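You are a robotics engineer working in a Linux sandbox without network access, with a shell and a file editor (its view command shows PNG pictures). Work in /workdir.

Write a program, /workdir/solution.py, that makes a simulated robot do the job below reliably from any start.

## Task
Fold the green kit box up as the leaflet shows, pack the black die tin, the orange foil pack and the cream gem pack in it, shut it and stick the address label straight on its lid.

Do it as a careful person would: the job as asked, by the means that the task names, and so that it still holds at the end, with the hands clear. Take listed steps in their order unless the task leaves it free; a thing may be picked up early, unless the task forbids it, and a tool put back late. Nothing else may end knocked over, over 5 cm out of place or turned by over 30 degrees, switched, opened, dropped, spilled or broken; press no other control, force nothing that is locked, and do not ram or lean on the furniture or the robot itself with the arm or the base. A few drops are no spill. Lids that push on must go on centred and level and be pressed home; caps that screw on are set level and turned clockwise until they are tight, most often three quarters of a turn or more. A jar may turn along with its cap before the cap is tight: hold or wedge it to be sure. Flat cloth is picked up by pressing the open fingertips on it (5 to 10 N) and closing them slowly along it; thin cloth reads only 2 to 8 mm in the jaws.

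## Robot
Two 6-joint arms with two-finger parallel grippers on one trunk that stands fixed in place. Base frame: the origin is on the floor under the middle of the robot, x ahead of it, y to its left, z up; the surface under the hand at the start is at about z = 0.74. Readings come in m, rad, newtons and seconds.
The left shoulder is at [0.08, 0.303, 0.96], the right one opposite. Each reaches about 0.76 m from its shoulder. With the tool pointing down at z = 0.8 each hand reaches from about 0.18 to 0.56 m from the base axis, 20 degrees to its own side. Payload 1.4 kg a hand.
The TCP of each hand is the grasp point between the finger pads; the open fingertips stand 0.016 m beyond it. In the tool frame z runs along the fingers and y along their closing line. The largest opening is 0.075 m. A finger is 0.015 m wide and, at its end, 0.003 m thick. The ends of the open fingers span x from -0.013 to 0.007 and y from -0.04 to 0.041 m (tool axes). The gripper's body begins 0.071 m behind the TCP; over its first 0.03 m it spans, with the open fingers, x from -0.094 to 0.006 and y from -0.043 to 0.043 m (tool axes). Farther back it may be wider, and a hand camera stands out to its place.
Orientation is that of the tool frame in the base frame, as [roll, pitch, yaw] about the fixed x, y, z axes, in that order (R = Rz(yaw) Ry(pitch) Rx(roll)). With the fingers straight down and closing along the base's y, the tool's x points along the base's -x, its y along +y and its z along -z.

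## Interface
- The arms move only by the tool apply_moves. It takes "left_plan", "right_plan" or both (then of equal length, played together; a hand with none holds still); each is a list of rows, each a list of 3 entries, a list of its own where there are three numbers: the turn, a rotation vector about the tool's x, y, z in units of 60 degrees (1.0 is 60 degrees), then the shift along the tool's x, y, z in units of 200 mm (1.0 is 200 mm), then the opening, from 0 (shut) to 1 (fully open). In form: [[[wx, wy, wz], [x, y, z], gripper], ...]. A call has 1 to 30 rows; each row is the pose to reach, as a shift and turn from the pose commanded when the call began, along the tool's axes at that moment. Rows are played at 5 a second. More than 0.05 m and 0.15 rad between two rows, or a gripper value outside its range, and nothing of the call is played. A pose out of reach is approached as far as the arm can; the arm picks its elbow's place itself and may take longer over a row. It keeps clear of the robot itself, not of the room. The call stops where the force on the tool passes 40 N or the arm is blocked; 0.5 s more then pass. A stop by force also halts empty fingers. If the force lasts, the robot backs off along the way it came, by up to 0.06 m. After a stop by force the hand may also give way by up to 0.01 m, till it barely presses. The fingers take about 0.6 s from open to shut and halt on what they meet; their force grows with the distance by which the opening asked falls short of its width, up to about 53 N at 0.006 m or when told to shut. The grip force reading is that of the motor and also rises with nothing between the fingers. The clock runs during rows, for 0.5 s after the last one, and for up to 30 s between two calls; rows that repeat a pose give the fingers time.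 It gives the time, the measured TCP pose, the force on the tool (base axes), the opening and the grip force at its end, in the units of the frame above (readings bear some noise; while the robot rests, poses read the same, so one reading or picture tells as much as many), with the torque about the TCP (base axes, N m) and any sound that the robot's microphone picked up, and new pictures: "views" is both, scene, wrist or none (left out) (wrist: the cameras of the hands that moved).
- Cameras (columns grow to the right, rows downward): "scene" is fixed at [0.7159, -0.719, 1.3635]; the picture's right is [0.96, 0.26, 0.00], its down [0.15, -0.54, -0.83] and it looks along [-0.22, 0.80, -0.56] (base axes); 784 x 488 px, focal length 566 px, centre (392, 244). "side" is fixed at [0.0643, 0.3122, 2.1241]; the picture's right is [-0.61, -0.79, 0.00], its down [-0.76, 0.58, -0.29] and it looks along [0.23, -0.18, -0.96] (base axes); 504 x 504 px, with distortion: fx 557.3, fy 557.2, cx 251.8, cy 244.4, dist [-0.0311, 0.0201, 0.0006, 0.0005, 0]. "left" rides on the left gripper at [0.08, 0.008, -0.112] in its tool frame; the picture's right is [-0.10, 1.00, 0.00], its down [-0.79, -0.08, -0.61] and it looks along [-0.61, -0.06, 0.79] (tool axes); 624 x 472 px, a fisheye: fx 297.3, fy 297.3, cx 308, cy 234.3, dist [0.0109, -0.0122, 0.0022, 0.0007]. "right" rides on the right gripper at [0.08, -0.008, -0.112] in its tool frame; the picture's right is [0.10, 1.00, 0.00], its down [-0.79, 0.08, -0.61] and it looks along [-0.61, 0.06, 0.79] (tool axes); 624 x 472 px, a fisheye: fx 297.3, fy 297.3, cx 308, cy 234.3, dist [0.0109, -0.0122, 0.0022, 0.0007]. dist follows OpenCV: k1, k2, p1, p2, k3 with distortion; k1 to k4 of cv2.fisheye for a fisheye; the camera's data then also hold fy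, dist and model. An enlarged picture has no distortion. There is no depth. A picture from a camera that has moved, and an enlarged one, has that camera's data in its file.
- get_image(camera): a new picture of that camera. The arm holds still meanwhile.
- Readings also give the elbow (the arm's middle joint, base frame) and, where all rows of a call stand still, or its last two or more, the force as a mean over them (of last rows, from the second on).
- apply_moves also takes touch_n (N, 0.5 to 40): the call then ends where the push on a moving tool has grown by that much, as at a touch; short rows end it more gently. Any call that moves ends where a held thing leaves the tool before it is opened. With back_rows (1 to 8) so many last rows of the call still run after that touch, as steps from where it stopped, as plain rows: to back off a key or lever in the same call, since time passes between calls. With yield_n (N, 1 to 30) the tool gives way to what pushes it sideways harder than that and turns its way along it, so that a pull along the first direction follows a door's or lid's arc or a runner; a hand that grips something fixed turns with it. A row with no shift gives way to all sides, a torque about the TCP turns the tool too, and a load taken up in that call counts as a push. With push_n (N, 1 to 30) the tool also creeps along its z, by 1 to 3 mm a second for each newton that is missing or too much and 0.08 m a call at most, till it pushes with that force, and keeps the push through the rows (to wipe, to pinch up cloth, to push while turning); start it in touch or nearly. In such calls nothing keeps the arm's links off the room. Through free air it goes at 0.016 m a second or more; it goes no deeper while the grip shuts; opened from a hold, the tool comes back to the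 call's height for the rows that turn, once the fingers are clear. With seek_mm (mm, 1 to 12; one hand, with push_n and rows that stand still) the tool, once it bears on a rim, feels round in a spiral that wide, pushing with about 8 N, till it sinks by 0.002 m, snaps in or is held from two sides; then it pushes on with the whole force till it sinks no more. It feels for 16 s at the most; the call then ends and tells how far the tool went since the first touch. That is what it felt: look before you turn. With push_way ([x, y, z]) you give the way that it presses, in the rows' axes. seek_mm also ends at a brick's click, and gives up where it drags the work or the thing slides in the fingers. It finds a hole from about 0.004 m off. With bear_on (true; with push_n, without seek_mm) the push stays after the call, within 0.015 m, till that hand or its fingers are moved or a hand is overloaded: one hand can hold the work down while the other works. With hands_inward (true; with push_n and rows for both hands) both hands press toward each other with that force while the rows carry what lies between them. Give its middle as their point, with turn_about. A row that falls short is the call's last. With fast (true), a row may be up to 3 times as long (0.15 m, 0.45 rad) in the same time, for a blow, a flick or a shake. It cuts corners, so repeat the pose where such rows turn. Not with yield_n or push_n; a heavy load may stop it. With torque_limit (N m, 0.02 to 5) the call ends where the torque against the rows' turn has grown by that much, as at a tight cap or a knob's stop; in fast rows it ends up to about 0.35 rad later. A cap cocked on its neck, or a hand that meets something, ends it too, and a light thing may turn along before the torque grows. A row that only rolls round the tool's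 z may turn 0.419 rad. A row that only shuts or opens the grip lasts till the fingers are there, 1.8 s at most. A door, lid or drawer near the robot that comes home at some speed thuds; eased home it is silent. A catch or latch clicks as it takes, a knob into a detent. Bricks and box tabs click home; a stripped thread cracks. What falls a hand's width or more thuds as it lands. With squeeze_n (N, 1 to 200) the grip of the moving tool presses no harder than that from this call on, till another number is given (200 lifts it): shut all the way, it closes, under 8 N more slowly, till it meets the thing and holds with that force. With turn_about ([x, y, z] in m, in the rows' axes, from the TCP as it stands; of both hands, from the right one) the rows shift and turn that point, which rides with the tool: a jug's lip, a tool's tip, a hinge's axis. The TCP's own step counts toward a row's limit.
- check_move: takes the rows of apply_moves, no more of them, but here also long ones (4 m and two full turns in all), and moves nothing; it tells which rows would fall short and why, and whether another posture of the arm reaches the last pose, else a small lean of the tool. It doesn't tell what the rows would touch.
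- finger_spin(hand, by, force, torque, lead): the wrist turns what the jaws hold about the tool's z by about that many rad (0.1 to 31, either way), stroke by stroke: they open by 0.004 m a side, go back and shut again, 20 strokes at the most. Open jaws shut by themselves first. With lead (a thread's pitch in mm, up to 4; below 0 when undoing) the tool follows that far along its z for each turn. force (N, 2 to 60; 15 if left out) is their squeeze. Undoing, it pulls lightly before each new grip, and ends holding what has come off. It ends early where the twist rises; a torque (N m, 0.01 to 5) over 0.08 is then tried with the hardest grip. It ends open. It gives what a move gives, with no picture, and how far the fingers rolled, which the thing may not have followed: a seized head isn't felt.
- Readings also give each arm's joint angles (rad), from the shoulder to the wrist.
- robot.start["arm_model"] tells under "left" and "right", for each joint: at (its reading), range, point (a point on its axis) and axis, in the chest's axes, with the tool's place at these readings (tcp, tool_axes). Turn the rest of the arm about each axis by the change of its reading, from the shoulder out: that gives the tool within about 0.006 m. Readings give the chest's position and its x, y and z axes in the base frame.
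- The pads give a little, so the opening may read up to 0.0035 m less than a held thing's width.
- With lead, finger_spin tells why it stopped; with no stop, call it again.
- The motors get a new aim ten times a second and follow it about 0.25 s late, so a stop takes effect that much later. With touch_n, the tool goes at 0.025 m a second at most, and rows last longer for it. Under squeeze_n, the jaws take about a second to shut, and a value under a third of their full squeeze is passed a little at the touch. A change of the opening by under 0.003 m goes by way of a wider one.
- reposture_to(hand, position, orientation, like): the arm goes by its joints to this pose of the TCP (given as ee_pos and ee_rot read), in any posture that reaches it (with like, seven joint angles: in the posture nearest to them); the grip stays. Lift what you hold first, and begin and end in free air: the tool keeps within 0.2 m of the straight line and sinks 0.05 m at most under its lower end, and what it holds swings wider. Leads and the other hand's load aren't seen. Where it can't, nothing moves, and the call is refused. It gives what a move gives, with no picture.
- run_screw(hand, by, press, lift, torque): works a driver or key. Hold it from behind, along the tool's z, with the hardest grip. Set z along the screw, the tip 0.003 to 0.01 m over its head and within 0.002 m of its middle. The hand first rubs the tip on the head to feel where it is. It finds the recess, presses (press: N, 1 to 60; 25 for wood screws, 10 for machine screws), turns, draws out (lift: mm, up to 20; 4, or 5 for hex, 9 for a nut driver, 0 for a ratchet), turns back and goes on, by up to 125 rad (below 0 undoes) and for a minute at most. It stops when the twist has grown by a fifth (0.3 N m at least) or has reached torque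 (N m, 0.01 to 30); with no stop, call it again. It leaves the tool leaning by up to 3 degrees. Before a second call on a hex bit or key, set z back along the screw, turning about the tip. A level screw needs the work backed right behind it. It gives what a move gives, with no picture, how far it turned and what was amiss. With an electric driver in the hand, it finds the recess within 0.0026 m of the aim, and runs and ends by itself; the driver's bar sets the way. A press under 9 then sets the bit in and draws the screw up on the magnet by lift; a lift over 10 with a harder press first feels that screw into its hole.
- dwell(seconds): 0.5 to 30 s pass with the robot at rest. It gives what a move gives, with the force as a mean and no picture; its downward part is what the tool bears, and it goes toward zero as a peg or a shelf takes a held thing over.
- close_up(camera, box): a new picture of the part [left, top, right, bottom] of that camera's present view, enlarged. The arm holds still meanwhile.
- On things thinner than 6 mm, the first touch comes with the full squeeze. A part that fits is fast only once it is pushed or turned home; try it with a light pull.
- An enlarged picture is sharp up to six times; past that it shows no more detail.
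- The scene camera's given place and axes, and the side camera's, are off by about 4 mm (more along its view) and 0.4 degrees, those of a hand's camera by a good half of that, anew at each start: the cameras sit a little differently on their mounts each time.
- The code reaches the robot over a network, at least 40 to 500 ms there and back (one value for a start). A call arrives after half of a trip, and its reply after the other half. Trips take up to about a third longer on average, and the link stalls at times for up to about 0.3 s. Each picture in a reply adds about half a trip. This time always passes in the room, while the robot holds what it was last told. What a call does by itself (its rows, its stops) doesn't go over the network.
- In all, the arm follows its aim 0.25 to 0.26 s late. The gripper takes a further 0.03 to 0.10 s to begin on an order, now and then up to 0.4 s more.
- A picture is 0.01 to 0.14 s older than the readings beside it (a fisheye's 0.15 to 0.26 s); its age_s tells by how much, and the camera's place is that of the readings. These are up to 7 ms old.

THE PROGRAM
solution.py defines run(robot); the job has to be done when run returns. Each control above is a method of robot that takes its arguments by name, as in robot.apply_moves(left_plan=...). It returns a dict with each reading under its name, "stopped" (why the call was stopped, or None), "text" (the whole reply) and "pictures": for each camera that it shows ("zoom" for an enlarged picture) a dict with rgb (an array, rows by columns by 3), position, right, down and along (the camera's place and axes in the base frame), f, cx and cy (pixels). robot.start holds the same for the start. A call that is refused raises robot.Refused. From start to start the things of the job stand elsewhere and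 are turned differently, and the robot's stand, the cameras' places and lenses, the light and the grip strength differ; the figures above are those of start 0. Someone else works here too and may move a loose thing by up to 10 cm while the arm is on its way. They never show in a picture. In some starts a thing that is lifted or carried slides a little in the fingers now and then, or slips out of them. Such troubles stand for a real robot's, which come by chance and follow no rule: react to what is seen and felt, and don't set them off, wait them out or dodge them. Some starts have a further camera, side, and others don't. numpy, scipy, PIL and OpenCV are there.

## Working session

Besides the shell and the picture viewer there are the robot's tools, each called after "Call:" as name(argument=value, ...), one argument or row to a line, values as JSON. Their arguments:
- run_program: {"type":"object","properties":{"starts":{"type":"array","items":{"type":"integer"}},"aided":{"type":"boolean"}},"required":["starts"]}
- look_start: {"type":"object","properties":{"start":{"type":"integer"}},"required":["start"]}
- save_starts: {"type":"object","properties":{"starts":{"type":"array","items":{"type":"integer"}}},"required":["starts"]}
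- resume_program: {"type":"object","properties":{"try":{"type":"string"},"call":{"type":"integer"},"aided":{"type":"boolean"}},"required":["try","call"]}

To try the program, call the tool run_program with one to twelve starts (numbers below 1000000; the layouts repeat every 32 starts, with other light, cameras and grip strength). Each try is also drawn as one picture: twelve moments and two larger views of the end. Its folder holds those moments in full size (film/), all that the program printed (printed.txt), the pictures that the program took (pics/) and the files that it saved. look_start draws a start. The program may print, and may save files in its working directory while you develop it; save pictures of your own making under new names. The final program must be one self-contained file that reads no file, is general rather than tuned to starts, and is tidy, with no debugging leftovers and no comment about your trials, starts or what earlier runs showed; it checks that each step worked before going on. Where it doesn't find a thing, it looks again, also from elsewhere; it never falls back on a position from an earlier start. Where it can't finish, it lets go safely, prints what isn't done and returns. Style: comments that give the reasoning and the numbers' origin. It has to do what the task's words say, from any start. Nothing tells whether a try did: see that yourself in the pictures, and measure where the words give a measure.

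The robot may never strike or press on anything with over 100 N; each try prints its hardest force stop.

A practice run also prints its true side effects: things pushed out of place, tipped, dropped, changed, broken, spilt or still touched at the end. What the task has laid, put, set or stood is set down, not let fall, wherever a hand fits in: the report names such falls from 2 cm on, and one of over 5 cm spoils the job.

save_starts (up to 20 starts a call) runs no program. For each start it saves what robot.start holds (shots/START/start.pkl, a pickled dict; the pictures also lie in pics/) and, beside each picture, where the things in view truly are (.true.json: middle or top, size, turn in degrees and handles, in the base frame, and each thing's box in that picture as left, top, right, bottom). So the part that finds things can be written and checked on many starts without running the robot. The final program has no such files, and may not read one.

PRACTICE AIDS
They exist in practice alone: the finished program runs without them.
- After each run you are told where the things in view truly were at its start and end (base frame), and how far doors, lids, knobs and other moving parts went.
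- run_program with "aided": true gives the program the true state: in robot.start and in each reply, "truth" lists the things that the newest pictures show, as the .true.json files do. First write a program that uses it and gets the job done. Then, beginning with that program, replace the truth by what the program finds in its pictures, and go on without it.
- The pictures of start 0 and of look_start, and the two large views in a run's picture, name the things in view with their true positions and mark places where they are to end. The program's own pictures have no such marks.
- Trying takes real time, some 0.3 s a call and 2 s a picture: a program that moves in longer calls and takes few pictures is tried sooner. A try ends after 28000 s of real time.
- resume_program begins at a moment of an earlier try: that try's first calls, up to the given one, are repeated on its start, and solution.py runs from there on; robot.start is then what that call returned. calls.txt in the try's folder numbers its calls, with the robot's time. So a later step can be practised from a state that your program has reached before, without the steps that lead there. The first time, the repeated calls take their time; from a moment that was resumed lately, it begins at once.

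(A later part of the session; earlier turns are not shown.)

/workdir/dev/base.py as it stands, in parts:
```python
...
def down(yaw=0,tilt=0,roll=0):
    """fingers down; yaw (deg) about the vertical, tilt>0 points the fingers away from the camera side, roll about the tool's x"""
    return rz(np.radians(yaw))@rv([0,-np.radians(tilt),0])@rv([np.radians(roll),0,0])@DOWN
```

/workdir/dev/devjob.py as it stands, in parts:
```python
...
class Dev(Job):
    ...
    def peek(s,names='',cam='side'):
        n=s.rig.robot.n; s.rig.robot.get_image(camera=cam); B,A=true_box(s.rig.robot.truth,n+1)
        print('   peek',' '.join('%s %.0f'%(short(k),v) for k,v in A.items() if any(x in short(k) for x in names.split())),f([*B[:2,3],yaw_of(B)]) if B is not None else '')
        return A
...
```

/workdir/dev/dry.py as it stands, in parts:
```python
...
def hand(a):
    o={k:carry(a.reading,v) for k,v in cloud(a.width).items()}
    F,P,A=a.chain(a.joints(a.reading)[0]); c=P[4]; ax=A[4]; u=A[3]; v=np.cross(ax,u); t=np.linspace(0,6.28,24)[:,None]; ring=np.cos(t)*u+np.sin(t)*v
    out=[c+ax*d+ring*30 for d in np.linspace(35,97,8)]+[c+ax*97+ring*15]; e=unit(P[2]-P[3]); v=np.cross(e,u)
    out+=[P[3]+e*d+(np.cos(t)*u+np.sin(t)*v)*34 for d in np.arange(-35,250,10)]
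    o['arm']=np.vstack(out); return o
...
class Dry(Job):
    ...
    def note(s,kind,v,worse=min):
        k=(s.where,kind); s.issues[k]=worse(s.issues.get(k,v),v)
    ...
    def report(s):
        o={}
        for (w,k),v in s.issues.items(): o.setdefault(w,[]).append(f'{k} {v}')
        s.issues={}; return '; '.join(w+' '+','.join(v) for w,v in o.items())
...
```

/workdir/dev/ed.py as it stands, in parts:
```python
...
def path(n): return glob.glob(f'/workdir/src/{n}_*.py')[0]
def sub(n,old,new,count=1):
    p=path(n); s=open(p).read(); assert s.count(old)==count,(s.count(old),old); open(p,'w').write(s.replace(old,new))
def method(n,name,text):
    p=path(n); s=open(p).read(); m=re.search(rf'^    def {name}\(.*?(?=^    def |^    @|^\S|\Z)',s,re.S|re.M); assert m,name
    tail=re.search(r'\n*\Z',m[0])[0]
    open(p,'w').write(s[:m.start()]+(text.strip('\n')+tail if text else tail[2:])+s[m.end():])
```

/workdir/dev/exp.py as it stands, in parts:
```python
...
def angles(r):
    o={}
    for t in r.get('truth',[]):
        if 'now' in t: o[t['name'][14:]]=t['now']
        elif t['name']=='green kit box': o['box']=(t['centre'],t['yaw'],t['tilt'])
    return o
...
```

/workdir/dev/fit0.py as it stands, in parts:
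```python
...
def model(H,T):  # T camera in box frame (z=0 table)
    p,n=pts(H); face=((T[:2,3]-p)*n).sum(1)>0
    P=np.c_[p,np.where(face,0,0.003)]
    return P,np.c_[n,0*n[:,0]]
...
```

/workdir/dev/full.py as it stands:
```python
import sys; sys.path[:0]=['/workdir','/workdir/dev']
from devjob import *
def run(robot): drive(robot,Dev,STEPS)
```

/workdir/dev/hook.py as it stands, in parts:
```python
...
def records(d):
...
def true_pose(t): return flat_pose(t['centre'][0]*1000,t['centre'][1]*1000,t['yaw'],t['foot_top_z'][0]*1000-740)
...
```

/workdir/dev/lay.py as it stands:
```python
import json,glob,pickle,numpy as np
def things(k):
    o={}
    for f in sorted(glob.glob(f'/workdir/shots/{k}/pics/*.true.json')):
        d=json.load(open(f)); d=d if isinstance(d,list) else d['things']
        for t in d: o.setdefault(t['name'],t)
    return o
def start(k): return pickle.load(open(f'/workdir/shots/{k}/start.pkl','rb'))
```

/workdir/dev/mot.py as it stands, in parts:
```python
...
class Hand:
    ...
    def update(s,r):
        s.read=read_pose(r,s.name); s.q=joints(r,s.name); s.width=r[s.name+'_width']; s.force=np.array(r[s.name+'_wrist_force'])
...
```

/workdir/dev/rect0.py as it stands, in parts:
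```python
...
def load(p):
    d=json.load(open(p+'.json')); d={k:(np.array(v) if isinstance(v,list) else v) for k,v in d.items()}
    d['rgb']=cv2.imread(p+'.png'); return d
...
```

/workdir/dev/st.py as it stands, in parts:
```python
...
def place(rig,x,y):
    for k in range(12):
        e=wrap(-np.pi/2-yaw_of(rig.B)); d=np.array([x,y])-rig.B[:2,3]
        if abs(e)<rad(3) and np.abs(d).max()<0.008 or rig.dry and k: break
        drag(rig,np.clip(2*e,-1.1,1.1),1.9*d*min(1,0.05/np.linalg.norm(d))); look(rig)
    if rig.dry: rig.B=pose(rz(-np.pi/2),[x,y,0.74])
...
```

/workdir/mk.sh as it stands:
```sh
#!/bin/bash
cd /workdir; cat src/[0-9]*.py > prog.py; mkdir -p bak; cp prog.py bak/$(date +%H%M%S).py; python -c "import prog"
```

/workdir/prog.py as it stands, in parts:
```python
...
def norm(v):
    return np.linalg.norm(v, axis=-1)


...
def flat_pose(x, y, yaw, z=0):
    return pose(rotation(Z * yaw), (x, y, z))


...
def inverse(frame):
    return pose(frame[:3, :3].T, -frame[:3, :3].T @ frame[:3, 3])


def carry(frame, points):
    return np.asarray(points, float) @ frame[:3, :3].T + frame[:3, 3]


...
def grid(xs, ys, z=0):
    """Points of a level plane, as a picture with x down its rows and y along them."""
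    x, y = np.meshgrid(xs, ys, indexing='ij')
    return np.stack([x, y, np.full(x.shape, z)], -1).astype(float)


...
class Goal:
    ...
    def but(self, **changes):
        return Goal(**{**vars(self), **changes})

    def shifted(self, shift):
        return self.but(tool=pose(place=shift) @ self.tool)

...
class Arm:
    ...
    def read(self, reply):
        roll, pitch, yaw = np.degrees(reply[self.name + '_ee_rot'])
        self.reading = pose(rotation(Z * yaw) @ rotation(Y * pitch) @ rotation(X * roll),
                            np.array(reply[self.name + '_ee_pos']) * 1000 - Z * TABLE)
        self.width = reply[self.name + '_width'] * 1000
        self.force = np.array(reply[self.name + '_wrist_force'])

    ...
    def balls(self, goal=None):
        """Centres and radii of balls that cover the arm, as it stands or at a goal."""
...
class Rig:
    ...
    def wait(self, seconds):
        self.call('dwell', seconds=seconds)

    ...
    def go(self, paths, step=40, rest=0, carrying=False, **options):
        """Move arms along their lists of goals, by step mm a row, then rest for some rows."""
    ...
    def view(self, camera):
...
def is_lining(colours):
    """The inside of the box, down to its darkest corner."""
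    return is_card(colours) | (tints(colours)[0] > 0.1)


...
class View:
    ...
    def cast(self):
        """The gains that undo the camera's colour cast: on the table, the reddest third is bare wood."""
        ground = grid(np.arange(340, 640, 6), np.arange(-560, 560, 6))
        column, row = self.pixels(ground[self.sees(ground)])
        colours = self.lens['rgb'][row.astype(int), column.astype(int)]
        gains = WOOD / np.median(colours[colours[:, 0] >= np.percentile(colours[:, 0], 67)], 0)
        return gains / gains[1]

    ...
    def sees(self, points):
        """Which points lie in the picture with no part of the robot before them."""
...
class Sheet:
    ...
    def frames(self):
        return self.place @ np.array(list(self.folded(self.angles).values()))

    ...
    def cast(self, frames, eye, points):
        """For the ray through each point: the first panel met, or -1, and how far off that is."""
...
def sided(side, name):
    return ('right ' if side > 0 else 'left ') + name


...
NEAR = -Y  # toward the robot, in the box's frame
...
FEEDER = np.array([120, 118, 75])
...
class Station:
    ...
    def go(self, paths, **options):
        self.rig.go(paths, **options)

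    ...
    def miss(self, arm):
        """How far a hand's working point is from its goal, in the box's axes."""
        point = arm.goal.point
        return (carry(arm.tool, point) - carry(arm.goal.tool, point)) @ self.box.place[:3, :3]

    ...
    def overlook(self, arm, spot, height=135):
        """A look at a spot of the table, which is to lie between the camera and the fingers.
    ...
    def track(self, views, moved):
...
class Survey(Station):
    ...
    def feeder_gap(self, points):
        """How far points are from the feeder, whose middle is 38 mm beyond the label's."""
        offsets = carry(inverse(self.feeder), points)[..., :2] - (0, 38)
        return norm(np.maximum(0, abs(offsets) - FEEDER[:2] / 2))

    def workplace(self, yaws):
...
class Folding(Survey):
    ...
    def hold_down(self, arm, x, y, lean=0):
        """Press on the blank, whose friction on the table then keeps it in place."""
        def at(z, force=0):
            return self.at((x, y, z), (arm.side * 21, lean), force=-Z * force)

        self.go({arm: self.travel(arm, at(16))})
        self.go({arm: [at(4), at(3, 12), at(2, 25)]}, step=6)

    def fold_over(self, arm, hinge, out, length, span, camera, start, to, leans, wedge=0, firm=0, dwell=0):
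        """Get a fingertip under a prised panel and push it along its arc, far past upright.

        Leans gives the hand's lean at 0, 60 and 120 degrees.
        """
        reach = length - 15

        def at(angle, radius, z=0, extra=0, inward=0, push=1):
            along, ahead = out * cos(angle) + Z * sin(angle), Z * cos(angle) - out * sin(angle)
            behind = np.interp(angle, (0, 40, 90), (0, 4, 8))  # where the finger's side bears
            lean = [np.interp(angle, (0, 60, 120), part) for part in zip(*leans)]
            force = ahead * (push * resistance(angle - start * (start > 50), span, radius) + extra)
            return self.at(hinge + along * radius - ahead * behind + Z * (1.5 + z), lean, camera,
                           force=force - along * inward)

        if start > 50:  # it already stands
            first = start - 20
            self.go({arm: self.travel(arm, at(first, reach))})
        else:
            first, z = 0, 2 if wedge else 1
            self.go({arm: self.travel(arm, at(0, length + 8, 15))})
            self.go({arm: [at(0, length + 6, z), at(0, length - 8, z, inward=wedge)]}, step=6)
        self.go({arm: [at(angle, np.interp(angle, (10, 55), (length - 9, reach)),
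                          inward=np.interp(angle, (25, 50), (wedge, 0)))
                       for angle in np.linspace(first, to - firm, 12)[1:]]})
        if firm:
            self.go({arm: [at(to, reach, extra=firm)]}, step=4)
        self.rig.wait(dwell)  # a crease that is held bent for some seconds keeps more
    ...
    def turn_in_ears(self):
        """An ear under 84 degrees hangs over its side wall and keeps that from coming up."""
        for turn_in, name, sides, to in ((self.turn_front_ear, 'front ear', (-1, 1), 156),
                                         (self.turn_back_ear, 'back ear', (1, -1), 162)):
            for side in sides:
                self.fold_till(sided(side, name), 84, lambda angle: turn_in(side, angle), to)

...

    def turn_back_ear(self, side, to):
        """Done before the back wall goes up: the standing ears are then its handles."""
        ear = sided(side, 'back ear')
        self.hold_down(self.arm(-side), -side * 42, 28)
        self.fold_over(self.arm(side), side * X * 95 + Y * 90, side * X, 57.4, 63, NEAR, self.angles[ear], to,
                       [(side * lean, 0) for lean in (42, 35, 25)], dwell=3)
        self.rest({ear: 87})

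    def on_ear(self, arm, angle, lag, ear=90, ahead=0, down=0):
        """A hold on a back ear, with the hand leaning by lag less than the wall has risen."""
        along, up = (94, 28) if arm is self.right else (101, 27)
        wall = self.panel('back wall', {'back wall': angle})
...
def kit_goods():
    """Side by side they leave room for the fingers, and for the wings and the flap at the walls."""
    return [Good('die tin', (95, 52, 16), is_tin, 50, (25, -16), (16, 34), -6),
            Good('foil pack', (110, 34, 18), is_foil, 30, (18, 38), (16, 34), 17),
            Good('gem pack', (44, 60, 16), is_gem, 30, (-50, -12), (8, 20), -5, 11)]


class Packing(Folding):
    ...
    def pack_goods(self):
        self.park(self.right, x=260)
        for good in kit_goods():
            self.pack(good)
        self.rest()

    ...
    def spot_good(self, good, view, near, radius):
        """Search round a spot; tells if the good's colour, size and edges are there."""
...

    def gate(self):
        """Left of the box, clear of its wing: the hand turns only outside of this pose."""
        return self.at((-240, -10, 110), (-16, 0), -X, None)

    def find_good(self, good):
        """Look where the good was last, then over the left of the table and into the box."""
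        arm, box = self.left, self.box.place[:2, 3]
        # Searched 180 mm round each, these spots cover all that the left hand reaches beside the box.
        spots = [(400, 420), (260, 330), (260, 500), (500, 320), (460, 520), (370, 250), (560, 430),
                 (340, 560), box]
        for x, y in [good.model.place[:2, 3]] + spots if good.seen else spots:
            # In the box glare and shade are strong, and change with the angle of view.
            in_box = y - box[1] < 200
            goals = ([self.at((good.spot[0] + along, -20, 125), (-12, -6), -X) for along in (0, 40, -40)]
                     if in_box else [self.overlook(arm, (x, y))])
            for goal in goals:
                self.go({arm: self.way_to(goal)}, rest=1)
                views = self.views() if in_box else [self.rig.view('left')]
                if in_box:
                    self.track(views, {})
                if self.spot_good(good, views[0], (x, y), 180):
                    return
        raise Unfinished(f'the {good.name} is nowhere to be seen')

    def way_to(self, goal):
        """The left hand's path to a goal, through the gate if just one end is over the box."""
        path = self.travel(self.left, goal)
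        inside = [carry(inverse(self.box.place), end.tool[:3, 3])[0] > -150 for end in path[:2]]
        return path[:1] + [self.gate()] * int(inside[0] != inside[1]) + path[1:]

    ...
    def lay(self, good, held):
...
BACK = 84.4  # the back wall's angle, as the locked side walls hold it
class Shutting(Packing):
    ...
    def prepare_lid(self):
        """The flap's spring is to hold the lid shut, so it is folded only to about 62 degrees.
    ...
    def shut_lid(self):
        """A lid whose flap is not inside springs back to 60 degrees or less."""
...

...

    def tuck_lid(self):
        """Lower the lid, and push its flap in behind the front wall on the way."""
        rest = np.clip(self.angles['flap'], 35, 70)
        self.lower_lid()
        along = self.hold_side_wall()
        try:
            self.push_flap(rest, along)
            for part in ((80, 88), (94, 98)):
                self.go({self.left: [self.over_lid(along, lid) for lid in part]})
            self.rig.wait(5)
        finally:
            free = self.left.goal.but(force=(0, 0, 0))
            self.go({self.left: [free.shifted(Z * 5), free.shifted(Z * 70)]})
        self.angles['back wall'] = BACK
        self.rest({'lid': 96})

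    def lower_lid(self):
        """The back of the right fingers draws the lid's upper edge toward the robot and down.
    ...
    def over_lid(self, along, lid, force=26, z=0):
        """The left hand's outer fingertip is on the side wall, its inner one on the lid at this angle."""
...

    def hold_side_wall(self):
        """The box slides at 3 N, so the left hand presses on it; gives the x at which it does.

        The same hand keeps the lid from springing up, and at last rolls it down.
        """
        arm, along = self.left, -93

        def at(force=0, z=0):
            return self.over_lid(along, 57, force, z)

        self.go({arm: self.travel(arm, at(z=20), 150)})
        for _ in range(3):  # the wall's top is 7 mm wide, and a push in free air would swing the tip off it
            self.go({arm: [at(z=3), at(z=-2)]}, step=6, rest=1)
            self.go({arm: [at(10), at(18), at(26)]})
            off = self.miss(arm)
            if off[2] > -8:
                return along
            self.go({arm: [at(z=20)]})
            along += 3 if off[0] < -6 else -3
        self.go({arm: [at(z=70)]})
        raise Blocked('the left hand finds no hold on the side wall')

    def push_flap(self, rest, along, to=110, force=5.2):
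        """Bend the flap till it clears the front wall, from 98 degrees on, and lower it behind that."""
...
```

```bash
cd /workdir; cat > /tmp/l.py <<'E'
import sys; sys.path[:0]=['/workdir','/workdir/dev']
from hook import *
import lay
for k in range(32):
    T=lay.things(k); f=[t for n,t in T.items() if 'feeder' in n]; b=[t for n,t in T.items() if 'board' in n or 'mat' in n]; l=T.get('address label')
    def cs(t): s=np.array(t['size'])*500; return carry(true_pose(t),[(a*s[0],b*s[1],0) for a,b in((1,1),(1,-1),(-1,-1),(-1,1))])
    if not f or not b: print(k,list(T)); continue
    F,B=cs(f[0]),cs(b[0]); cf=F[F[:,1].argmax()]; cb=B[B[:,1].argmin()]
    print(k,'feeder',np.round(np.array(f[0]['centre'][:2])*1000),round(f[0]['yaw']),'corner',cf[:2].round(),'board corner',cb[:2].round(),'gap',round(cb[1]-cf[1]),'label',l and (np.round(np.array(l['centre'][:2])*1000),round(l['yaw'])))
E
python /tmp/l.py
```

```text
0 feeder [ 537. -294.] -83 corner [ 588. -227.] board corner [581. 347.] gap 574 label (array([ 499., -299.]), -83)
1 feeder [ 448. -304.] -96 corner [ 396. -238.] board corner [549. 354.] gap 592 label (array([ 410., -299.]), -96)
2 ['green kit box', 'black die tin', 'green kit box inside', 'orange foil pack', 'cream gem pack', 'address label', 'green kit box front wall', 'green kit box left front ear', 'green kit box right front ear', 'green kit box left inner wall', 'green kit box left outer wall', 'green kit box left wall top', 'green kit box right outer wall', 'green kit box back wall', 'green kit box left back ear', 'green kit box right wall top']
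3 ['green kit box', 'black die tin', 'green kit box inside', 'orange foil pack', 'cream gem pack', 'address label', 'kit goods board', 'green kit box right front ear', 'green kit box right outer wall', 'green kit box right wall top', 'green kit box left front ear', 'green kit box front wall', 'green kit box right inner wall', 'green kit box right back ear', 'green kit box back wall', 'green kit box left outer wall']
4 ['green kit box', 'black die tin', 'green kit box inside', 'orange foil pack', 'cream gem pack', 'address label', 'green kit box lid', 'green kit box tuck flap', 'kit goods board', 'green kit box back wall', 'green kit box right lid wing', 'green kit box left lid wing', 'green kit box right inner wall', 'green kit box right back ear', 'green kit box left back ear', 'green kit box right wall top']
5 feeder [ 485. -394.] -86 corner [ 540. -330.] board corner [265. 268.] gap 598 label (array([ 447., -397.]), -86)
6 feeder [ 372. -438.] -112 corner [ 340. -360.] board corner [485. 238.] gap 599 label (array([ 337., -424.]), -112)
7 ['green kit box', 'black die tin', 'green kit box inside', 'orange foil pack', 'cream gem pack', 'address label', 'green kit box right front ear', 'green kit box right outer wall', 'green kit box right wall top', 'green kit box front wall', 'green kit box right inner wall', 'green kit box right back ear', 'green kit box back wall', 'green kit box left front ear', 'green kit box left outer wall', 'kit goods board']
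8 ['green kit box', 'black die tin', 'green kit box inside', 'orange foil pack', 'cream gem pack', 'address label', 'green kit box front wall', 'green kit box right front ear', 'green kit box right outer wall', 'green kit box right wall top', 'kit goods board', 'green kit box left front ear', 'green kit box back wall', 'green kit box right back ear', 'green kit box right inner wall', 'green kit box left outer wall']
9 ['green kit box', 'black die tin', 'green kit box inside', 'orange foil pack', 'cream gem pack', 'address label', 'green kit box front wall', 'green kit box left front ear', 'kit goods board', 'green kit box left outer wall', 'green kit box right front ear', 'green kit box left inner wall', 'green kit box left back ear', 'green kit box left wall top', 'green kit box right outer wall', 'green kit box back wall']
10 ['green kit box', 'black die tin', 'green kit box inside', 'orange foil pack', 'cream gem pack', 'address label', 'green kit box right outer wall', 'green kit box right wall top', 'green kit box right front ear', 'green kit box right inner wall', 'green kit box right back ear', 'green kit box front wall', 'green kit box back wall', 'green kit box right lid wing', 'kit goods board', 'green kit box lid']
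11 ['green kit box', 'black die tin', 'green kit box inside', 'orange foil pack', 'cream gem pack', 'address label', 'green kit box left back ear', 'green kit box back wall', 'green kit box left lid wing', 'green kit box lid', 'green kit box left outer wall', 'green kit box right lid wing', 'green kit box left wall top', 'green kit box tuck flap', 'green kit box left inner wall', 'green kit box right back ear']
12 feeder [ 490. -345.] -87 corner [ 546. -282.] board corner [327. 306.] gap 588 label (array([ 452., -346.]), -87)
13 feeder [ 393. -322.] -76 corner [ 436. -250.] board corner [472. 331.] gap 581 label (array([ 356., -331.]), -76)
14 ['green kit box', 'black die tin', 'green kit box inside', 'orange foil pack', 'cream gem pack', 'address label', 'green kit box right back ear', 'green kit box right inner wall', 'green kit box right wall top', 'green kit box right outer wall', 'green kit box right lid wing', 'green kit box right front ear', 'green kit box back wall', 'green kit box lid', 'kit goods board', 'green kit box front wall']
15 feeder [ 529. -386.] -112 corner [ 497. -308.] board corner [376. 272.] gap 580 label (array([ 494., -371.]), -112)
16 ['green kit box', 'black die tin', 'green kit box inside', 'orange foil pack', 'cream gem pack', 'address label', 'green kit box right lid wing', 'green kit box right back ear', 'green kit box lid', 'green kit box back wall', 'green kit box right front ear', 'green kit box right outer wall', 'green kit box right wall top', 'green kit box tuck flap', 'green kit box right inner wall', 'kit goods board']
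17 ['green kit box', 'black die tin', 'green kit box inside', 'orange foil pack', 'cream gem pack', 'address label', 'green kit box right front ear', 'green kit box front wall', 'green kit box right outer wall', 'green kit box right wall top', 'green kit box right inner wall', 'green kit box left front ear', 'green kit box right back ear', 'green kit box back wall', 'green kit box left outer wall', 'green kit box left wall top']
18 feeder [ 414. -313.] -58 corner [ 432. -231.] board corner [401. 253.] gap 484 label (array([ 382., -333.]), -58)
19 ['green kit box', 'black die tin', 'green kit box inside', 'orange foil pack', 'cream gem pack', 'address label', 'green kit box front wall', 'green kit box right front ear', 'green kit box right outer wall', 'green kit box right wall top', 'green kit box back wall', 'green kit box right inner wall', 'green kit box right back ear', 'green kit box left front ear', 'green kit box left outer wall', 'green kit box left wall top']
20 ['green kit box', 'black die tin', 'green kit box inside', 'orange foil pack', 'cream gem pack', 'address label', 'green kit box front wall', 'green kit box right front ear', 'green kit box right outer wall', 'green kit box left inner wall', 'green kit box left wall top', 'green kit box right wall top', 'green kit box left front ear', 'green kit box back wall', 'green kit box left outer wall', 'green kit box right back ear']
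21 feeder [ 429. -389.] -93 corner [ 373. -326.] board corner [348. 265.] gap 591 label (array([ 391., -387.]), -93)
22 feeder [ 446. -444.] -119 corner [ 423. -363.] board corner [552. 176.] gap 539 label (array([ 412., -425.]), -119)
23 ['green kit box', 'black die tin', 'green kit box inside', 'orange foil pack', 'cream gem pack', 'address label', 'green kit box front wall', 'green kit box left inner wall', 'green kit box left wall top', 'green kit box right front ear', 'green kit box left outer wall', 'green kit box left front ear', 'green kit box left back ear', 'green kit box right outer wall', 'kit goods board', 'green kit box right wall top']
24 feeder [ 479. -344.] -61 corner [ 502. -263.] board corner [243. 271.] gap 534 label (array([ 445., -362.]), -61)
25 ['green kit box', 'black die tin', 'green kit box inside', 'orange foil pack', 'cream gem pack', 'address label', 'green kit box right inner wall', 'green kit box right wall top', 'green kit box right outer wall', 'green kit box right lid wing', 'green kit box right back ear', 'green kit box right front ear', 'green kit box lid', 'green kit box tuck flap', 'green kit box back wall', 'kit goods board']
26 feeder [ 500. -290.] -75 corner [ 541. -217.] board corner [345. 289.] gap 505 label (array([ 463., -300.]), -75)
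27 feeder [ 459. -288.] -115 corner [ 431. -209.] board corner [471. 271.] gap 480 label (array([ 424., -272.]), -115)
28 ['green kit box', 'black die tin', 'green kit box inside', 'orange foil pack', 'cream gem pack', 'address label', 'green kit box left outer wall', 'green kit box left wall top', 'green kit box left back ear', 'green kit box left inner wall', 'green kit box left front ear', 'green kit box back wall', 'kit goods board', 'green kit box front wall', 'green kit box left lid wing', 'green kit box lid']
29 ['green kit box', 'black die tin', 'green kit box inside', 'orange foil pack', 'cream gem pack', 'address label', 'green kit box front wall', 'green kit box left inner wall', 'green kit box left wall top', 'green kit box left outer wall', 'green kit box right front ear', 'green kit box left front ear', 'kit goods board', 'green kit box right outer wall', 'green kit box left back ear', 'green kit box right wall top']
30 ['green kit box', 'black die tin', 'green kit box inside', 'orange foil pack', 'cream gem pack', 'address label', 'green kit box left outer wall', 'green kit box left wall top', 'green kit box left back ear', 'green kit box left inner wall', 'green kit box left front ear', 'green kit box back wall', 'green kit box left lid wing', 'green kit box front wall', 'green kit box lid', 'green kit box tuck flap']
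31 feeder [ 452. -456.] -76 corner [ 495. -384.] board corner [586. 170.] gap 554 label (array([ 415., -465.]), -76)
```

```bash
cd /workdir; for d in runs/09[7-9]_* runs/10[01]_*; do [ -f $d/shut_lid.pkl ] && echo "$(basename $d): $(awk '/== prepare_lid/{p=1} /== shut_lid/{p=0} p' $d/log.txt | grep -E '^ look' | tail -1| cut -c1-150 | sed -E 's/ [LR](frontear|backear|outer|top|inner)[^ ]* [-0-9]+\/[-0-9?]+//g')"; done; awk '/== prepare_lid/{p=1} /== shut_lid/{p=0} p' runs/100_start44/log.txt | cut -c1-200
```

```text
097_start2:  look 455 0.65 1242 (370,-34,-90) err (-0.0,1.3,-8.0) lid 94/? flap 109/? Rwalltop 93/90 Lwalltop 94/89 L
097_start6:  look 479 0.66 1074 (394,-13,-89) err (0.2,2.8,3.0) lid 97/? flap 79/? Rwalltop 93/90 Lwalltop 93/89
098_start11:  look 487 0.66 1006 (395,-11,-90) err (0.2,0.8,-6.3) lid 97/? flap 79/? Rwalltop 95/90
098_start14:  look 457 0.62 848 (382,9.8,-90) err (1.3,-5.9,3.8) lid 97/? flap 79/? Rwalltop 93/89
098_start15:  look 460 0.68 881 (422,12,-88) err (1.6,-5.7,-3.6) lid 97/? flap 79/?
098_start17:  look 416 0.62 824 (374,13,-90) err (0.8,-12,-6.5) lid 94/? flap 81/? Rwalltop 94/90 Lwalltop 92/90 Lwing 
098_start19:  look 433 0.74 1294 (389,-12,-89) err (-0.4,2.9,0.8) lid 97/? flap 105/? Rwalltop 94/90
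098_start39:  look 488 0.60 858 (387,14,-87) err (1.1,-3.1,4.3) lid 86/? flap 88/? Lwalltop 85/88
098_start41:  look 480 0.73 1086 (423,20,-88) err (0.7,-6.9,-1.7) lid 97/? flap 102/? Rwalltop 96/90
098_start42:  look 476 0.71 1216 (389,13,-89) err (1.0,-3.9,1.2) lid 96/? flap 106/? Rwalltop 93/89
099_start5:  look 469 0.45 555 (485,-69,-102) err (1.1,-6.2,2.3) front 75/89 back 113/? lid 114/? flap 110/? Rwalltop
100_start18:  look 520 0.59 884 (391,2.9,-89) err (-0.8,3.6,-12) lid 97/? flap 95/? Rwalltop 94/90 Lwalltop 86/90
100_start32:  look 482 0.65 880 (394,11,-91) err (-2.2,15,-2.5) lid 97/? flap 90/? Rwalltop 93/89 Rwing 93/90
100_start33:  look 502 0.68 902 (407,19,-90) err (1.8,-7.9,8.0) lid 97/? flap 90/? Rwalltop 95/89
100_start44:  look 466 0.60 944 (378,21,-91) err (-0.7,3.6,-3.4) lid 97/? flap 90/? Rwalltop 95/89 Lwalltop 83/87
100_start45:  look 467 0.68 1118 (363,16,-90) err (0.6,1.0,-9.8) lid 97/? flap 90/? Rwalltop 94/89
100_start5:  look 443 0.61 1079 (388,16,-92) err (0.6,-3.7,0.5) lid 97/? flap 90/? Lwalltop 83/88
100_start66:  look 449 0.66 1115 (364,-32,-93) err (-0.3,2.1,-7.7) lid 97/? flap 90/? Lwalltop 93/89
100_start67:  look 441 0.50 700 (344,3.9,-94) err (0.9,-0.5,-16) lid 100/? flap 98/? Lwalltop 86/93
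100_start68:  look 492 0.61 876 (362,-29,-89) err (-0.5,2.3,-1.5) lid 97/? flap 102/?
100_start8:  look 447 0.57 760 (387,-33,-96) err (0.5,-3.0,2.4) lid 97/? flap 90/?
== prepare_lid call 440 t 695
  . 441 lower_lid R (60,98,201) e(-1.1,0.4,2.6) r1 F(-0,-0,2) w0.0
  . 442 lower_lid R (60,-24,146) e(-4.4,1.1,5) r1 F(-1,3,2) w0.0
 look 446 0.64 824 (378,25,-93) err (-1.1,2.5,-5.9) lid 45/45 Rfrontear 82/90 Rwing 90/92 Lfrontear 86/? Lwalltop 84/88
  . 447 hold_side_wall L (-93,16,92) e(-0.6,2.4,2.7) r0 F(0,1,2) w73.6
  . 448 hold_side_wall L (-93,16,70) e(0.3,3.7,3.3) r1 F(-0,2,3) w73.6
  . 449 hold_side_wall L (-93,16,72) e(-2,2.3,-2.9) r1 F(-1,-0,21) w72.5
  . 450 push_flap R (-35,-73,156) e(2.5,-2.8,-2.1) r0 F(3,-2,1) w0.0
  . 451 push_flap R (-35,-42,109) e(2.6,5.6,-0.6) r1 F(2,-4,2) w0.0
  . 452 push_flap R (-35,-51,78) e(5.4,-1.7,-3.7) r2 F(-0,-4,2) w0.0 L (-93,16,72) e(1.5,2.7,-1.4) r1 F(-3,1,20) w73.3
  . 453 push_flap R (204,-69,140) e(0.2,0.8,0.9) r1 F(0,-3,-1) w0.0
 look 457 0.54 870 (375,23,-91) err (-0.7,2.3,-5.6) lid 72/70 flap 103/98 Rwalltop 95/? Rinner 91/? Lfrontear 84/90 Lwalltop 83/88
  . 458 tuck_lid L (-93,16,72) e(1.5,8.8,-1.4) r2 F(-1,0,20) w73.4
  . 459 tuck_lid L (-93,16,72) e(2.5,9,-1.7) r2 F(-3,1,21) w73.6
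  . 461 tuck_lid L (-93,16,142) e(-0.7,0.6,-0) r0 F(-2,-2,-0) w73.6
 look 466 0.60 944 (378,21,-91) err (-0.7,3.6,-3.4) lid 97/? flap 90/? Rfrontear 82/90 Rwalltop 95/89 Lfrontear 84/90 Lwalltop 83/87
```

```bash
cd /workdir; for d in runs/09[7-9]_* runs/10[01]_*; do [ -f $d/stick_label.pkl ] && echo "$(basename $d): $(grep -E '^ label' $d/log.txt | tail -1| cut -c1-150) | $(grep -E '^ look' $d/log.txt | tail -1| cut -c1-60)"; done; ls runs/102_start20; python - <<'E'
import pickle,sys
sys.path[:0]=['/workdir','/workdir/dev']
from hook import *
job,n,truth=pickle.load(open('runs/100_start67/shut_lid.pkl','rb')); print(truth['green kit box']); print(truth.get('green kit box inside')); print(job.box.place[:3,3])
E
```

```text
097_start2:  label 493 1.00 158 inbox (-0.5,6.7,71,90) (-0.3,-0.9) truth inbox (0.0,7.0,70) yaw 90.0 tilt 2 z (68,71) |  look 490 0.69 1178 (371,-36,-90) err (0.2,0.6,-7.3) lid 97/
097_start6:  label 517 0.99 163 inbox (-1.9,8.0,71,90) (-0.4,-0.7) truth inbox (-1.8,9.0,70) yaw 90.0 tilt 2 z (68,72) |  look 514 0.64 1029 (394,-14,-88) err (0.7,1.7,3.4) Rfrontea
098_start11:  label 525 0.99 132 inbox (-1.7,5.5,71,90) (0.1,-0.6) truth inbox (-0.9,7.0,70) yaw 89.0 tilt 2 z (68,71) |  look 522 0.65 1016 (395,-12,-90) err (-0.6,0.4,-5.7) Rfront
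098_start14:  label 495 1.00 131 inbox (-0.6,7.5,71,90) (-0.4,-0.9) truth inbox (-0.2,9.0,70) yaw 89.0 tilt 2 z (68,71) |  look 492 0.63 872 (382,9.5,-90) err (1.5,-6.6,3.6) Rfrontea
098_start15:  label 498 1.00 120 inbox (-1.4,7.2,71,90) (-0.2,-0.8) truth inbox (-1.0,8.0,70) yaw 90.0 tilt 2 z (68,71) |  look 495 0.68 843 (422,12,-88) err (1.6,-5.9,-4.2) Rfrontea
098_start17:  label 454 1.00 122 inbox (-2.9,6.3,71,90) (-0.4,-0.9) truth inbox (-2.1,7.0,70) yaw 89.0 tilt 2 z (68,71) |  look 451 0.68 885 (374,11,-90) err (1.1,-11,-6.0) lid 97/? 
098_start19:  label 471 0.94 169 inbox (-1.3,7.8,71,90) (-0.2,-0.5) truth inbox (-0.8,9.0,70) yaw 90.0 tilt 2 z (68,71) |  look 468 0.70 1213 (388,-13,-89) err (-0.3,2.8,0.1) Rfronte
098_start39:  label 542 1.00 122 inbox (-3.1,7.1,71,90) (-0.1,-1.0) truth inbox (-3.6,9.3,70) yaw 90.0 tilt 2 z (68,71) |  look 539 0.62 838 (433,6.3,-110) err (1.1,-6.4,2.0) Rwallto
098_start41:  label 518 1.00 139 inbox (-1.5,6.6,71,90) (-0.4,-1.0) truth inbox (-1.0,8.0,70) yaw 90.0 tilt 2 z (68,71) |  look 515 0.68 1044 (423,20,-88) err (1.5,-7.6,-2.3) flap 10
098_start42:  label 514 1.00 180 inbox (-2.1,7.6,71,90) (-0.0,-0.8) truth inbox (-2.0,9.0,70) yaw 90.0 tilt 2 z (68,71) |  look 511 0.65 1077 (389,10,-89) err (1.4,-5.3,0.9) Rfrontea
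100_start18:  label 558 0.94 146 inbox (-1.2,7.2,71,90) (-0.2,-0.8) truth inbox (-0.7,9.0,70) yaw 90.0 tilt 2 z (68,71) |  look 555 0.58 828 (391,2.3,-89) err (-0.7,3.3,-12) Rfrontea
100_start32:  label 520 1.00 140 inbox (-3.4,6.2,71,90) (-0.2,-0.5) truth inbox (-2.9,7.1,70) yaw 90.0 tilt 2 z (68,71) |  look 517 0.64 873 (394,8.7,-91) err (-1.6,14,-2.8) Rfrontea
100_start33:  label 540 0.99 119 inbox (0.1,7.4,71,90) (-0.5,-0.9) truth inbox (-0.2,9.0,70) yaw 89.0 tilt 2 z (68,71) |  look 537 0.66 892 (407,19,-90) err (0.9,-8.7,8.1) Rfrontear
100_start44:  label 504 0.99 154 inbox (-1.4,7.1,71,90) (-0.1,-1.0) truth inbox (-1.0,8.0,70) yaw 90.0 tilt 2 z (68,71) |  look 501 0.61 935 (377,20,-91) err (-0.7,2.6,-3.5) Rfrontea
100_start45:  label 505 1.00 178 inbox (-0.5,8.1,71,90) (-0.5,-0.9) truth inbox (0.0,9.0,70) yaw 90.0 tilt 2 z (68,71) |  look 502 0.68 1098 (363,16,-90) err (0.0,0.8,-9.6) Rwalltop
100_start5:  label 481 0.99 179 inbox (-1.6,6.7,71,89) (-0.0,-1.0) truth inbox (-1.4,6.9,70) yaw 89.0 tilt 2 z (68,71) |  look 478 0.62 1095 (388,14,-92) err (0.9,-4.4,0.5) Rfrontea
100_start66:  label 487 0.99 179 inbox (-1.0,7.4,71,90) (-0.1,-0.7) truth inbox (-0.5,9.0,70) yaw 90.0 tilt 2 z (68,71) |  look 484 0.66 1101 (364,-33,-93) err (-0.1,2.0,-6.9) Rfront
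100_start67:  label 479 1.00 128 inbox (-1.1,4.2,71,90) (-0.6,-1.1) truth inbox (-0.4,5.0,70) yaw 90.0 tilt 2 z (68,71) |  look 476 0.58 775 (345,4.6,-94) err (1.0,-3.2,-16) back 87/
100_start68:  label 530 1.00 120 inbox (-0.1,4.9,71,89) (-0.4,-0.9) truth inbox (0.2,6.0,70) yaw 90.0 tilt 2 z (68,71) |  look 527 0.60 822 (362,-29,-88) err (-0.4,1.4,-1.5) Rfronte
100_start8:  label 485 1.00 135 inbox (-2.4,7.3,71,90) (-0.1,-0.8) truth inbox (-2.7,7.8,70) yaw 89.0 tilt 2 z (68,71) |  look 482 0.59 786 (388,-35,-95) err (0.4,-3.8,2.4) Rinner 9
calls.txt
film
film.png
pics
printed.txt
solution.py
{'name': 'green kit box', 'centre': [0.36, 0.002, 0.741], 'size': [0.196, 0.123, 0.003], 'yaw': -95.0, 'tilt': 0, 'foot_top_z': [0.74, 0.743], 'n': 441}
{'name': 'green kit box inside', 'top': [0.364, 0.001, 0.743], 'size': [0.152, 0.096], 'yaw': -95.0, 'n': 441}
[343.8   3.9   0. ]
```

```bash
cd /workdir; cat dev/ed.py; cat > /tmp/e.py <<'E'
import sys; sys.path[:0]=['/workdir/dev']
from ed import *
sub(4,'''        """How far points are from the feeder, whose middle is 38 mm beyond the label's."""
        offsets = carry(inverse(self.feeder), points)[..., :2] - (0, 38)
        return norm(np.maximum(0, abs(offsets) - FEEDER[:2] / 2))
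''','''        """How far points are from the label and its feeder, whose middle is 38 mm further on."""
        offsets = carry(inverse(self.feeder), points)[..., :2]
        return np.minimum(norm(np.maximum(0, abs(offsets) - (30, 45))),
                          norm(np.maximum(0, abs(offsets - (0, 38)) - FEEDER[:2] / 2)))

    def clears_feeder(self, arm, goal):
        """Leaves 10 mm, since the map has the feeder's corners only to about that."""
        centres, radii = arm.balls(goal)
        return (np.hypot(self.feeder_gap(centres), np.maximum(0, centres[:, 2] - FEEDER[2])) > radii + 10).all()
''')
sub(5,"first, z = 0, 2 if wedge else 1","first, z = 0, 1 + wedge / 4")
sub(5,'''        Leans gives the hand's lean at 0, 60 and 120 degrees.
''','''        Leans gives the hand's lean at 0, 60 and 120 degrees. A steep finger hardly gets under
        the edge, so it presses on that with the force wedge and lifts it by friction.
''')
method(5,'turn_back_ear','''    def turn_back_ear(self, side, to):
        """Done before the back wall goes up: the standing ears are then its handles."""
        arm, ear, lean = self.arm(side), sided(side, 'back ear'), 42
        while lean > 12 and not self.clears_feeder(arm, self.at((side * 160, 90, 2), (side * lean, 0))):
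            lean -= 3
        self.hold_down(self.arm(-side), -side * 42, 28)
        self.fold_over(arm, side * X * 95 + Y * 90, side * X, 57.4, 63, NEAR, self.angles[ear], to,
                       [(side * each, 0) for each in (lean, min(35, lean + 10), 25)],
                       wedge=np.interp(lean, (18, 42), (3.5, 1.5)), dwell=3)
        self.rest({ear: 87})
''')
method(7,'tuck_lid','''    def tuck_lid(self):
        """Lower the lid, and push its flap in behind the front wall on the way."""
        rest = np.clip(self.angles['flap'], 35, 70)
        self.lower_lid()
        along = self.hold_side_wall()
        try:
            self.push_flap(rest, along)
            self.press_lid(along)
        finally:
            free = self.left.goal.but(force=(0, 0, 0))
            self.go({self.left: [free.shifted(Z * 5), free.shifted(Z * 70)]})
        self.angles['back wall'] = BACK
        self.rest({'lid': 96})
''')
sub(7,'''        The same hand keeps the lid from springing up, and at last rolls it down.
''','''        The same hand keeps the lid from springing up, and rolls it down as the flap goes in.
''')
s=open('/workdir/src/7_shut.py').read().rstrip('\n')+'''

    def press_lid(self, along):
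        """The inner fingertip alone takes the lid home: the outer one could jam in the gap beside it."""
        def at(lid, force, lean=6):
            held = self.over_lid(along, lid)
            inner = held.point * (1, -1, 1)
            spot = carry(inverse(self.box.place) @ held.tool, inner)
            return self.at((along + 71, *spot[1:]), (lean, -8), NEAR, held.width, inner, -Z * force)

        arm, force = self.left, 6  # for the crease and the flap's friction
        self.go({arm: [self.over_lid(along, 76, 4), at(77, 4, -8), at(80, 5)]})
        self.go({arm: [at(lid, force) for lid in (85, 90, 94, 97)]}, rest=1)
        if self.miss(arm)[2] > 1.5:  # the tip gives by 0.4 mm a newton
            self.go({arm: [at(97, force + min(self.miss(arm)[2] / 0.4, 12))]}, rest=1)
        self.rig.wait(5)
'''
open('/workdir/src/7_shut.py','w').write(s)
sub(6,'''    def gate(self):''','''    def shows(self, good, view):
        """Whether the good's colour fills the place where it was laid, as far as that is in view."""
        half = np.linspace(-0.35, 0.35, 9)
        top = carry(good.model.place, grid(half * good.size[0], half * good.size[1], good.size[2]))
        colours, top = view.colours(top).reshape(-1, 3), top.reshape(-1, 3)
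        seen = view.sees(top) & (self.box.cast(self.box.frames(), view.eye, top)[1] > norm(top - view.eye))
        return seen.mean() > 0.6 and (good.model.has_colour(colours) & ~is_lining(colours))[seen].mean() > 0.8

    def gate(self):''')
sub(6,'''                     if in_box else [self.overlook(arm, (x, y))])
            for goal in goals:
                self.go({arm: self.way_to(goal)}, rest=1)
                views = self.views() if in_box else [self.rig.view('left')]
                if in_box:
                    self.track(views, {})
                if self.spot_good(good, views[0], (x, y), 180):
                    return
''','''                     if in_box else [self.overlook(arm, (x, y))])
            shown = False
            for goal in goals:
                self.go({arm: self.way_to(goal)}, rest=1)
                views = self.views() if in_box else [self.rig.view('left')]
                if in_box:
                    self.track(views, {})
                    shown |= good.seen and self.shows(good, views[0])
                if self.spot_good(good, views[0], (x, y), 180):
                    return
            if shown:  # against its neighbours it has too few edges to be fitted
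                return
''')
E
python /tmp/e.py; ./mk.sh; grep -n "def grid" -A4 src/1_geo.py; awk 'length>110' prog.py
cat > /tmp/t.py <<'E'
import sys; sys.path[:0]=['/workdir','/workdir/dev']
from hook import *
import glob
# test 'shows' on recorded in-box views
for d in sorted(glob.glob('runs/098_*')+glob.glob('runs/100_*')):
    if not os.path.exists(d+'/pack_goods.pkl'): continue
    job,_,_=pickle.load(open(d+'/pack_goods.pkl','rb')); job.__class__=Job
    out=[]
    for r in records(d):
        if r['tag']=='good' and norm(r['gplace'][:2,3]-r['place'][:2,3])<100:
            job.box.place=r['place']; job.angles.update(r['angles']); row=''
            for g in kit_goods():
                g.model.place=job.box.place@flat_pose(*g.spot,0,3)
                row+='Y' if job.shows(g,r['views'][0]) else '-'
            out.append(r['good'][0]+':'+row)
    print(d,out)
E
python /tmp/t.py
```

```text
"""edit helpers: method(file,name,text) replaces a whole method; sub(file,old,new) must match once"""
import re,glob
def path(n): return glob.glob(f'/workdir/src/{n}_*.py')[0]
def sub(n,old,new,count=1):
    p=path(n); s=open(p).read(); assert s.count(old)==count,(s.count(old),old); open(p,'w').write(s.replace(old,new))
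def method(n,name,text):
    p=path(n); s=open(p).read(); m=re.search(rf'^    def {name}\(.*?(?=^    def |^    @|^\S|\Z)',s,re.S|re.M); assert m,name
    tail=re.search(r'\n*\Z',m[0])[0]
    open(p,'w').write(s[:m.start()]+(text.strip('\n')+tail if text else tail[2:])+s[m.end():])
104:def grid(xs, ys, z=0):
105-    """Points of a level plane, as a picture with x down its rows and y along them."""
106-    x, y = np.meshgrid(xs, ys, indexing='ij')
107-    return np.stack([x, y, np.full(x.shape, z)], -1).astype(float)
108-
        return (np.hypot(self.feeder_gap(centres), np.maximum(0, centres[:, 2] - FEEDER[2])) > radii + 10).all()
runs/098_start11 ['d:Y--', 'f:YY-', 'g:Y-Y']
runs/098_start14 ['d:Y--', 'f:YY-', 'g:YYY']
runs/098_start15 ['d:Y--', 'f:Y--', 'g:Y-Y', 'g:Y--', 'g:Y-Y']
runs/098_start17 ['d:Y--', 'f:YY-', 'g:YYY']
runs/098_start19 ['d:Y--', 'f:Y--', 'g:Y-Y']
runs/098_start33 ['d:Y--', 'f:Y--', 'g:Y-Y']
runs/098_start39 ['d:Y--', 'd:Y--', 'd:Y--', 'd:Y--', 'f:Y--', 'g:Y-Y']
runs/098_start41 ['d:Y--', 'f:YY-', 'g:Y-Y']
runs/098_start42 ['d:Y--', 'f:YY-', 'g:YYY']
runs/098_start5 ['d:Y--', 'f:YY-', 'g:YYY']
runs/100_start18 ['d:Y--', 'f:Y--', 'g:YYY']
runs/100_start32 ['d:Y--', 'f:Y--', 'g:YYY']
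runs/100_start33 ['d:Y--', 'f:Y--', 'g:YYY']
runs/100_start44 ['d:Y--', 'f:Y--', 'f:Y--', 'f:Y--', 'g:YYY']
runs/100_start45 ['d:Y--', 'f:YY-', 'g:YYY']
runs/100_start5 ['d:Y--', 'f:YY-', 'g:YYY']
runs/100_start66 ['d:Y--', 'f:YY-', 'g:YYY']
runs/100_start67 ['d:Y--', 'f:YY-', 'g:YYY']
runs/100_start68 ['d:Y--', 'f:YY-', 'g:YYY']
runs/100_start8 ['d:Y--', 'f:YY-', 'g:YYY']
```

```bash
cd /workdir; cat > /tmp/e.py <<'E'
import sys; sys.path[:0]=['/workdir/dev']
from ed import *
sub(6,"(good.model.has_colour(colours) & ~is_lining(colours))[seen].mean() > 0.8","is_lining(colours)[seen].mean() < 0.2")
sub(6,'''"""Whether the good's colour fills the place where it was laid, as far as that is in view."""''','''"""Whether the box's floor is covered where the good was laid, as far as that is in view."""''')
sub(4,'''        return (np.hypot(self.feeder_gap(centres), np.maximum(0, centres[:, 2] - FEEDER[2])) > radii + 10).all()
''','''        above = np.maximum(0, centres[:, 2] - FEEDER[2])
        return (np.hypot(self.feeder_gap(centres), above) > radii + 10).all()
''')
E
python /tmp/e.py; ./mk.sh; python /tmp/t.py
cat > /tmp/d.py <<'E'
import sys; sys.path[:0]=['/workdir','/workdir/dev']
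from dry import *
import dry
def true_gap(j,a):
    P=np.vstack(list(hand(a).values())); return np.hypot(j.feeder_gap(P),np.maximum(0,P[:,2]-75)).min()
class D(Dry):
    def play(s,rows,options):
        f=s.feeder; s.feeder=None
        for r in rows:
            s.feeder=None; Dry.play(s,[r],options); s.feeder=f
            g=true_gap(s,s.right)
            if g<12: s.note('FEED',round(g))
        return None,None
    def fold_over(s,*a,**k):
        print('  leans',a[8] if len(a)>8 else '',k); super().fold_over(*a,**k)
for box,lab in (((389,28,-94),(424,-272,-115)),((402,56,-95),(463,-300,-75)),((390,10,-90),(382,-333,-58)),((390,0,-90),(410,-299,-96))):
    j=D(*box); j.feeder=flat_pose(*lab,75)
    j.angles.update({'right back ear':11,'left back ear':11,'right inner wall':14,'left inner wall':14,'front wall':87})
    j.turn_in_ears(); print(box,j.report())
    j.angles.update({k:90 for k in j.angles if 'ear' in k or 'outer' in k}); j.angles.update({'back wall':85,'right wall top':85,'left wall top':85,'right inner wall':95,'left inner wall':95})
    j.prepare_lid(); print(j.report())
for box in ((365,-30,-90),(420,15,-90),(388,15,-95),(345,5,-94)):
    j=D(*box); j.feeder=flat_pose(410,-299,-96,75)
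    j.angles.update({k:90 for k in j.angles if 'ear' in k or 'outer' in k or 'wing' in k}); j.angles.update({'front wall':88,'back wall':85,'right wall top':85,'left wall top':85,'right inner wall':95,'left inner wall':95,'flap':62})
    j.look=lambda m=None:(j.angles.update(m or {}),j.angles.update(flap=100))
    j.tuck_lid(); print(box,j.report())
E
python /tmp/d.py
```

```text
runs/098_start11 ['d:Y--', 'f:YY-', 'g:YYY']
runs/098_start14 ['d:Y--', 'f:YY-', 'g:YYY']
runs/098_start15 ['d:Y--', 'f:YY-', 'g:YYY', 'g:YY-', 'g:YYY']
runs/098_start17 ['d:Y--', 'f:YY-', 'g:YYY']
runs/098_start19 ['d:Y--', 'f:YY-', 'g:YYY']
runs/098_start33 ['d:Y--', 'f:YY-', 'g:YYY']
runs/098_start39 ['d:Y--', 'd:Y--', 'd:Y--', 'd:Y--', 'f:YY-', 'g:YYY']
runs/098_start41 ['d:Y--', 'f:YY-', 'g:YYY']
runs/098_start42 ['d:Y--', 'f:YY-', 'g:YYY']
runs/098_start5 ['d:Y--', 'f:YY-', 'g:YYY']
runs/100_start18 ['d:Y--', 'f:YY-', 'g:YYY']
runs/100_start32 ['d:Y--', 'f:YY-', 'g:YYY']
runs/100_start33 ['d:Y--', 'f:YY-', 'g:YYY']
runs/100_start44 ['d:Y--', 'f:YY-', 'f:YY-', 'f:YY-', 'g:YYY']
runs/100_start45 ['d:Y--', 'f:YY-', 'g:YYY']
runs/100_start5 ['d:Y--', 'f:YY-', 'g:YYY']
runs/100_start66 ['d:Y--', 'f:YY-', 'g:YYY']
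runs/100_start67 ['d:Y--', 'f:YY-', 'g:YYY']
runs/100_start68 ['d:Y--', 'f:YY-', 'g:YYY']
runs/100_start8 ['d:Y--', 'f:YY-', 'g:YYY']
  leans [(15, 0), (25, 0), (25, 0)] {'wedge': np.float64(3.5), 'dwell': 3}
  leans [(-42, 0), (-35, 0), (-25, 0)] {'wedge': np.float64(1.5), 'dwell': 3}
(389, 28, -94) 
fold_flap:24 lean l 10
  leans [(21, 0), (31, 0), (25, 0)] {'wedge': np.float64(3.25), 'dwell': 3}
  leans [(-42, 0), (-35, 0), (-25, 0)] {'wedge': np.float64(1.5), 'dwell': 3}
(402, 56, -95) 
fold_flap:14 lean l 7; fold_flap:23 lean l 5; fold_flap:24 lean l 15; fold_wing:23 lean l 7
  leans [(36, 0), (35, 0), (25, 0)] {'wedge': np.float64(2.0), 'dwell': 3}
  leans [(-42, 0), (-35, 0), (-25, 0)] {'wedge': np.float64(1.5), 'dwell': 3}
(390, 10, -90) 

  leans [(15, 0), (25, 0), (25, 0)] {'wedge': np.float64(3.5), 'dwell': 3}
  leans [(-42, 0), (-35, 0), (-25, 0)] {'wedge': np.float64(1.5), 'dwell': 3}
(390, 0, -90) 

(365, -30, -90) push_flap:12 gap 7; push_flap:20 gap -7
(420, 15, -90) push_flap:12 gap 7; push_flap:20 gap -7
(388, 15, -95) push_flap:12 gap 7; push_flap:20 gap -7
(345, 5, -94) push_flap:12 gap 7; push_flap:20 gap -7; push_flap:22 shelf r 147
```

```bash
cd /workdir; cat > /tmp/e.py <<'E'
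import sys; sys.path[:0]=['/workdir/dev']
from ed import *
sub(6,"shown |= good.seen and self.shows(good, views[0])","shown |= norm(good.model.place[:2, 3] - box) < 80 and self.shows(good, views[0])")
E
python /tmp/e.py; ./mk.sh; awk 'length>110' prog.py; python -m pyflakes prog.py; cat >> dev/devjob.py <<'E'
    def press_lid(s,along):
        super().press_lid(along); s.peek('lid flap back','scene')
E
cp dev/full.py solution.py
```

```text
python3.13: No module named pyflakes
```

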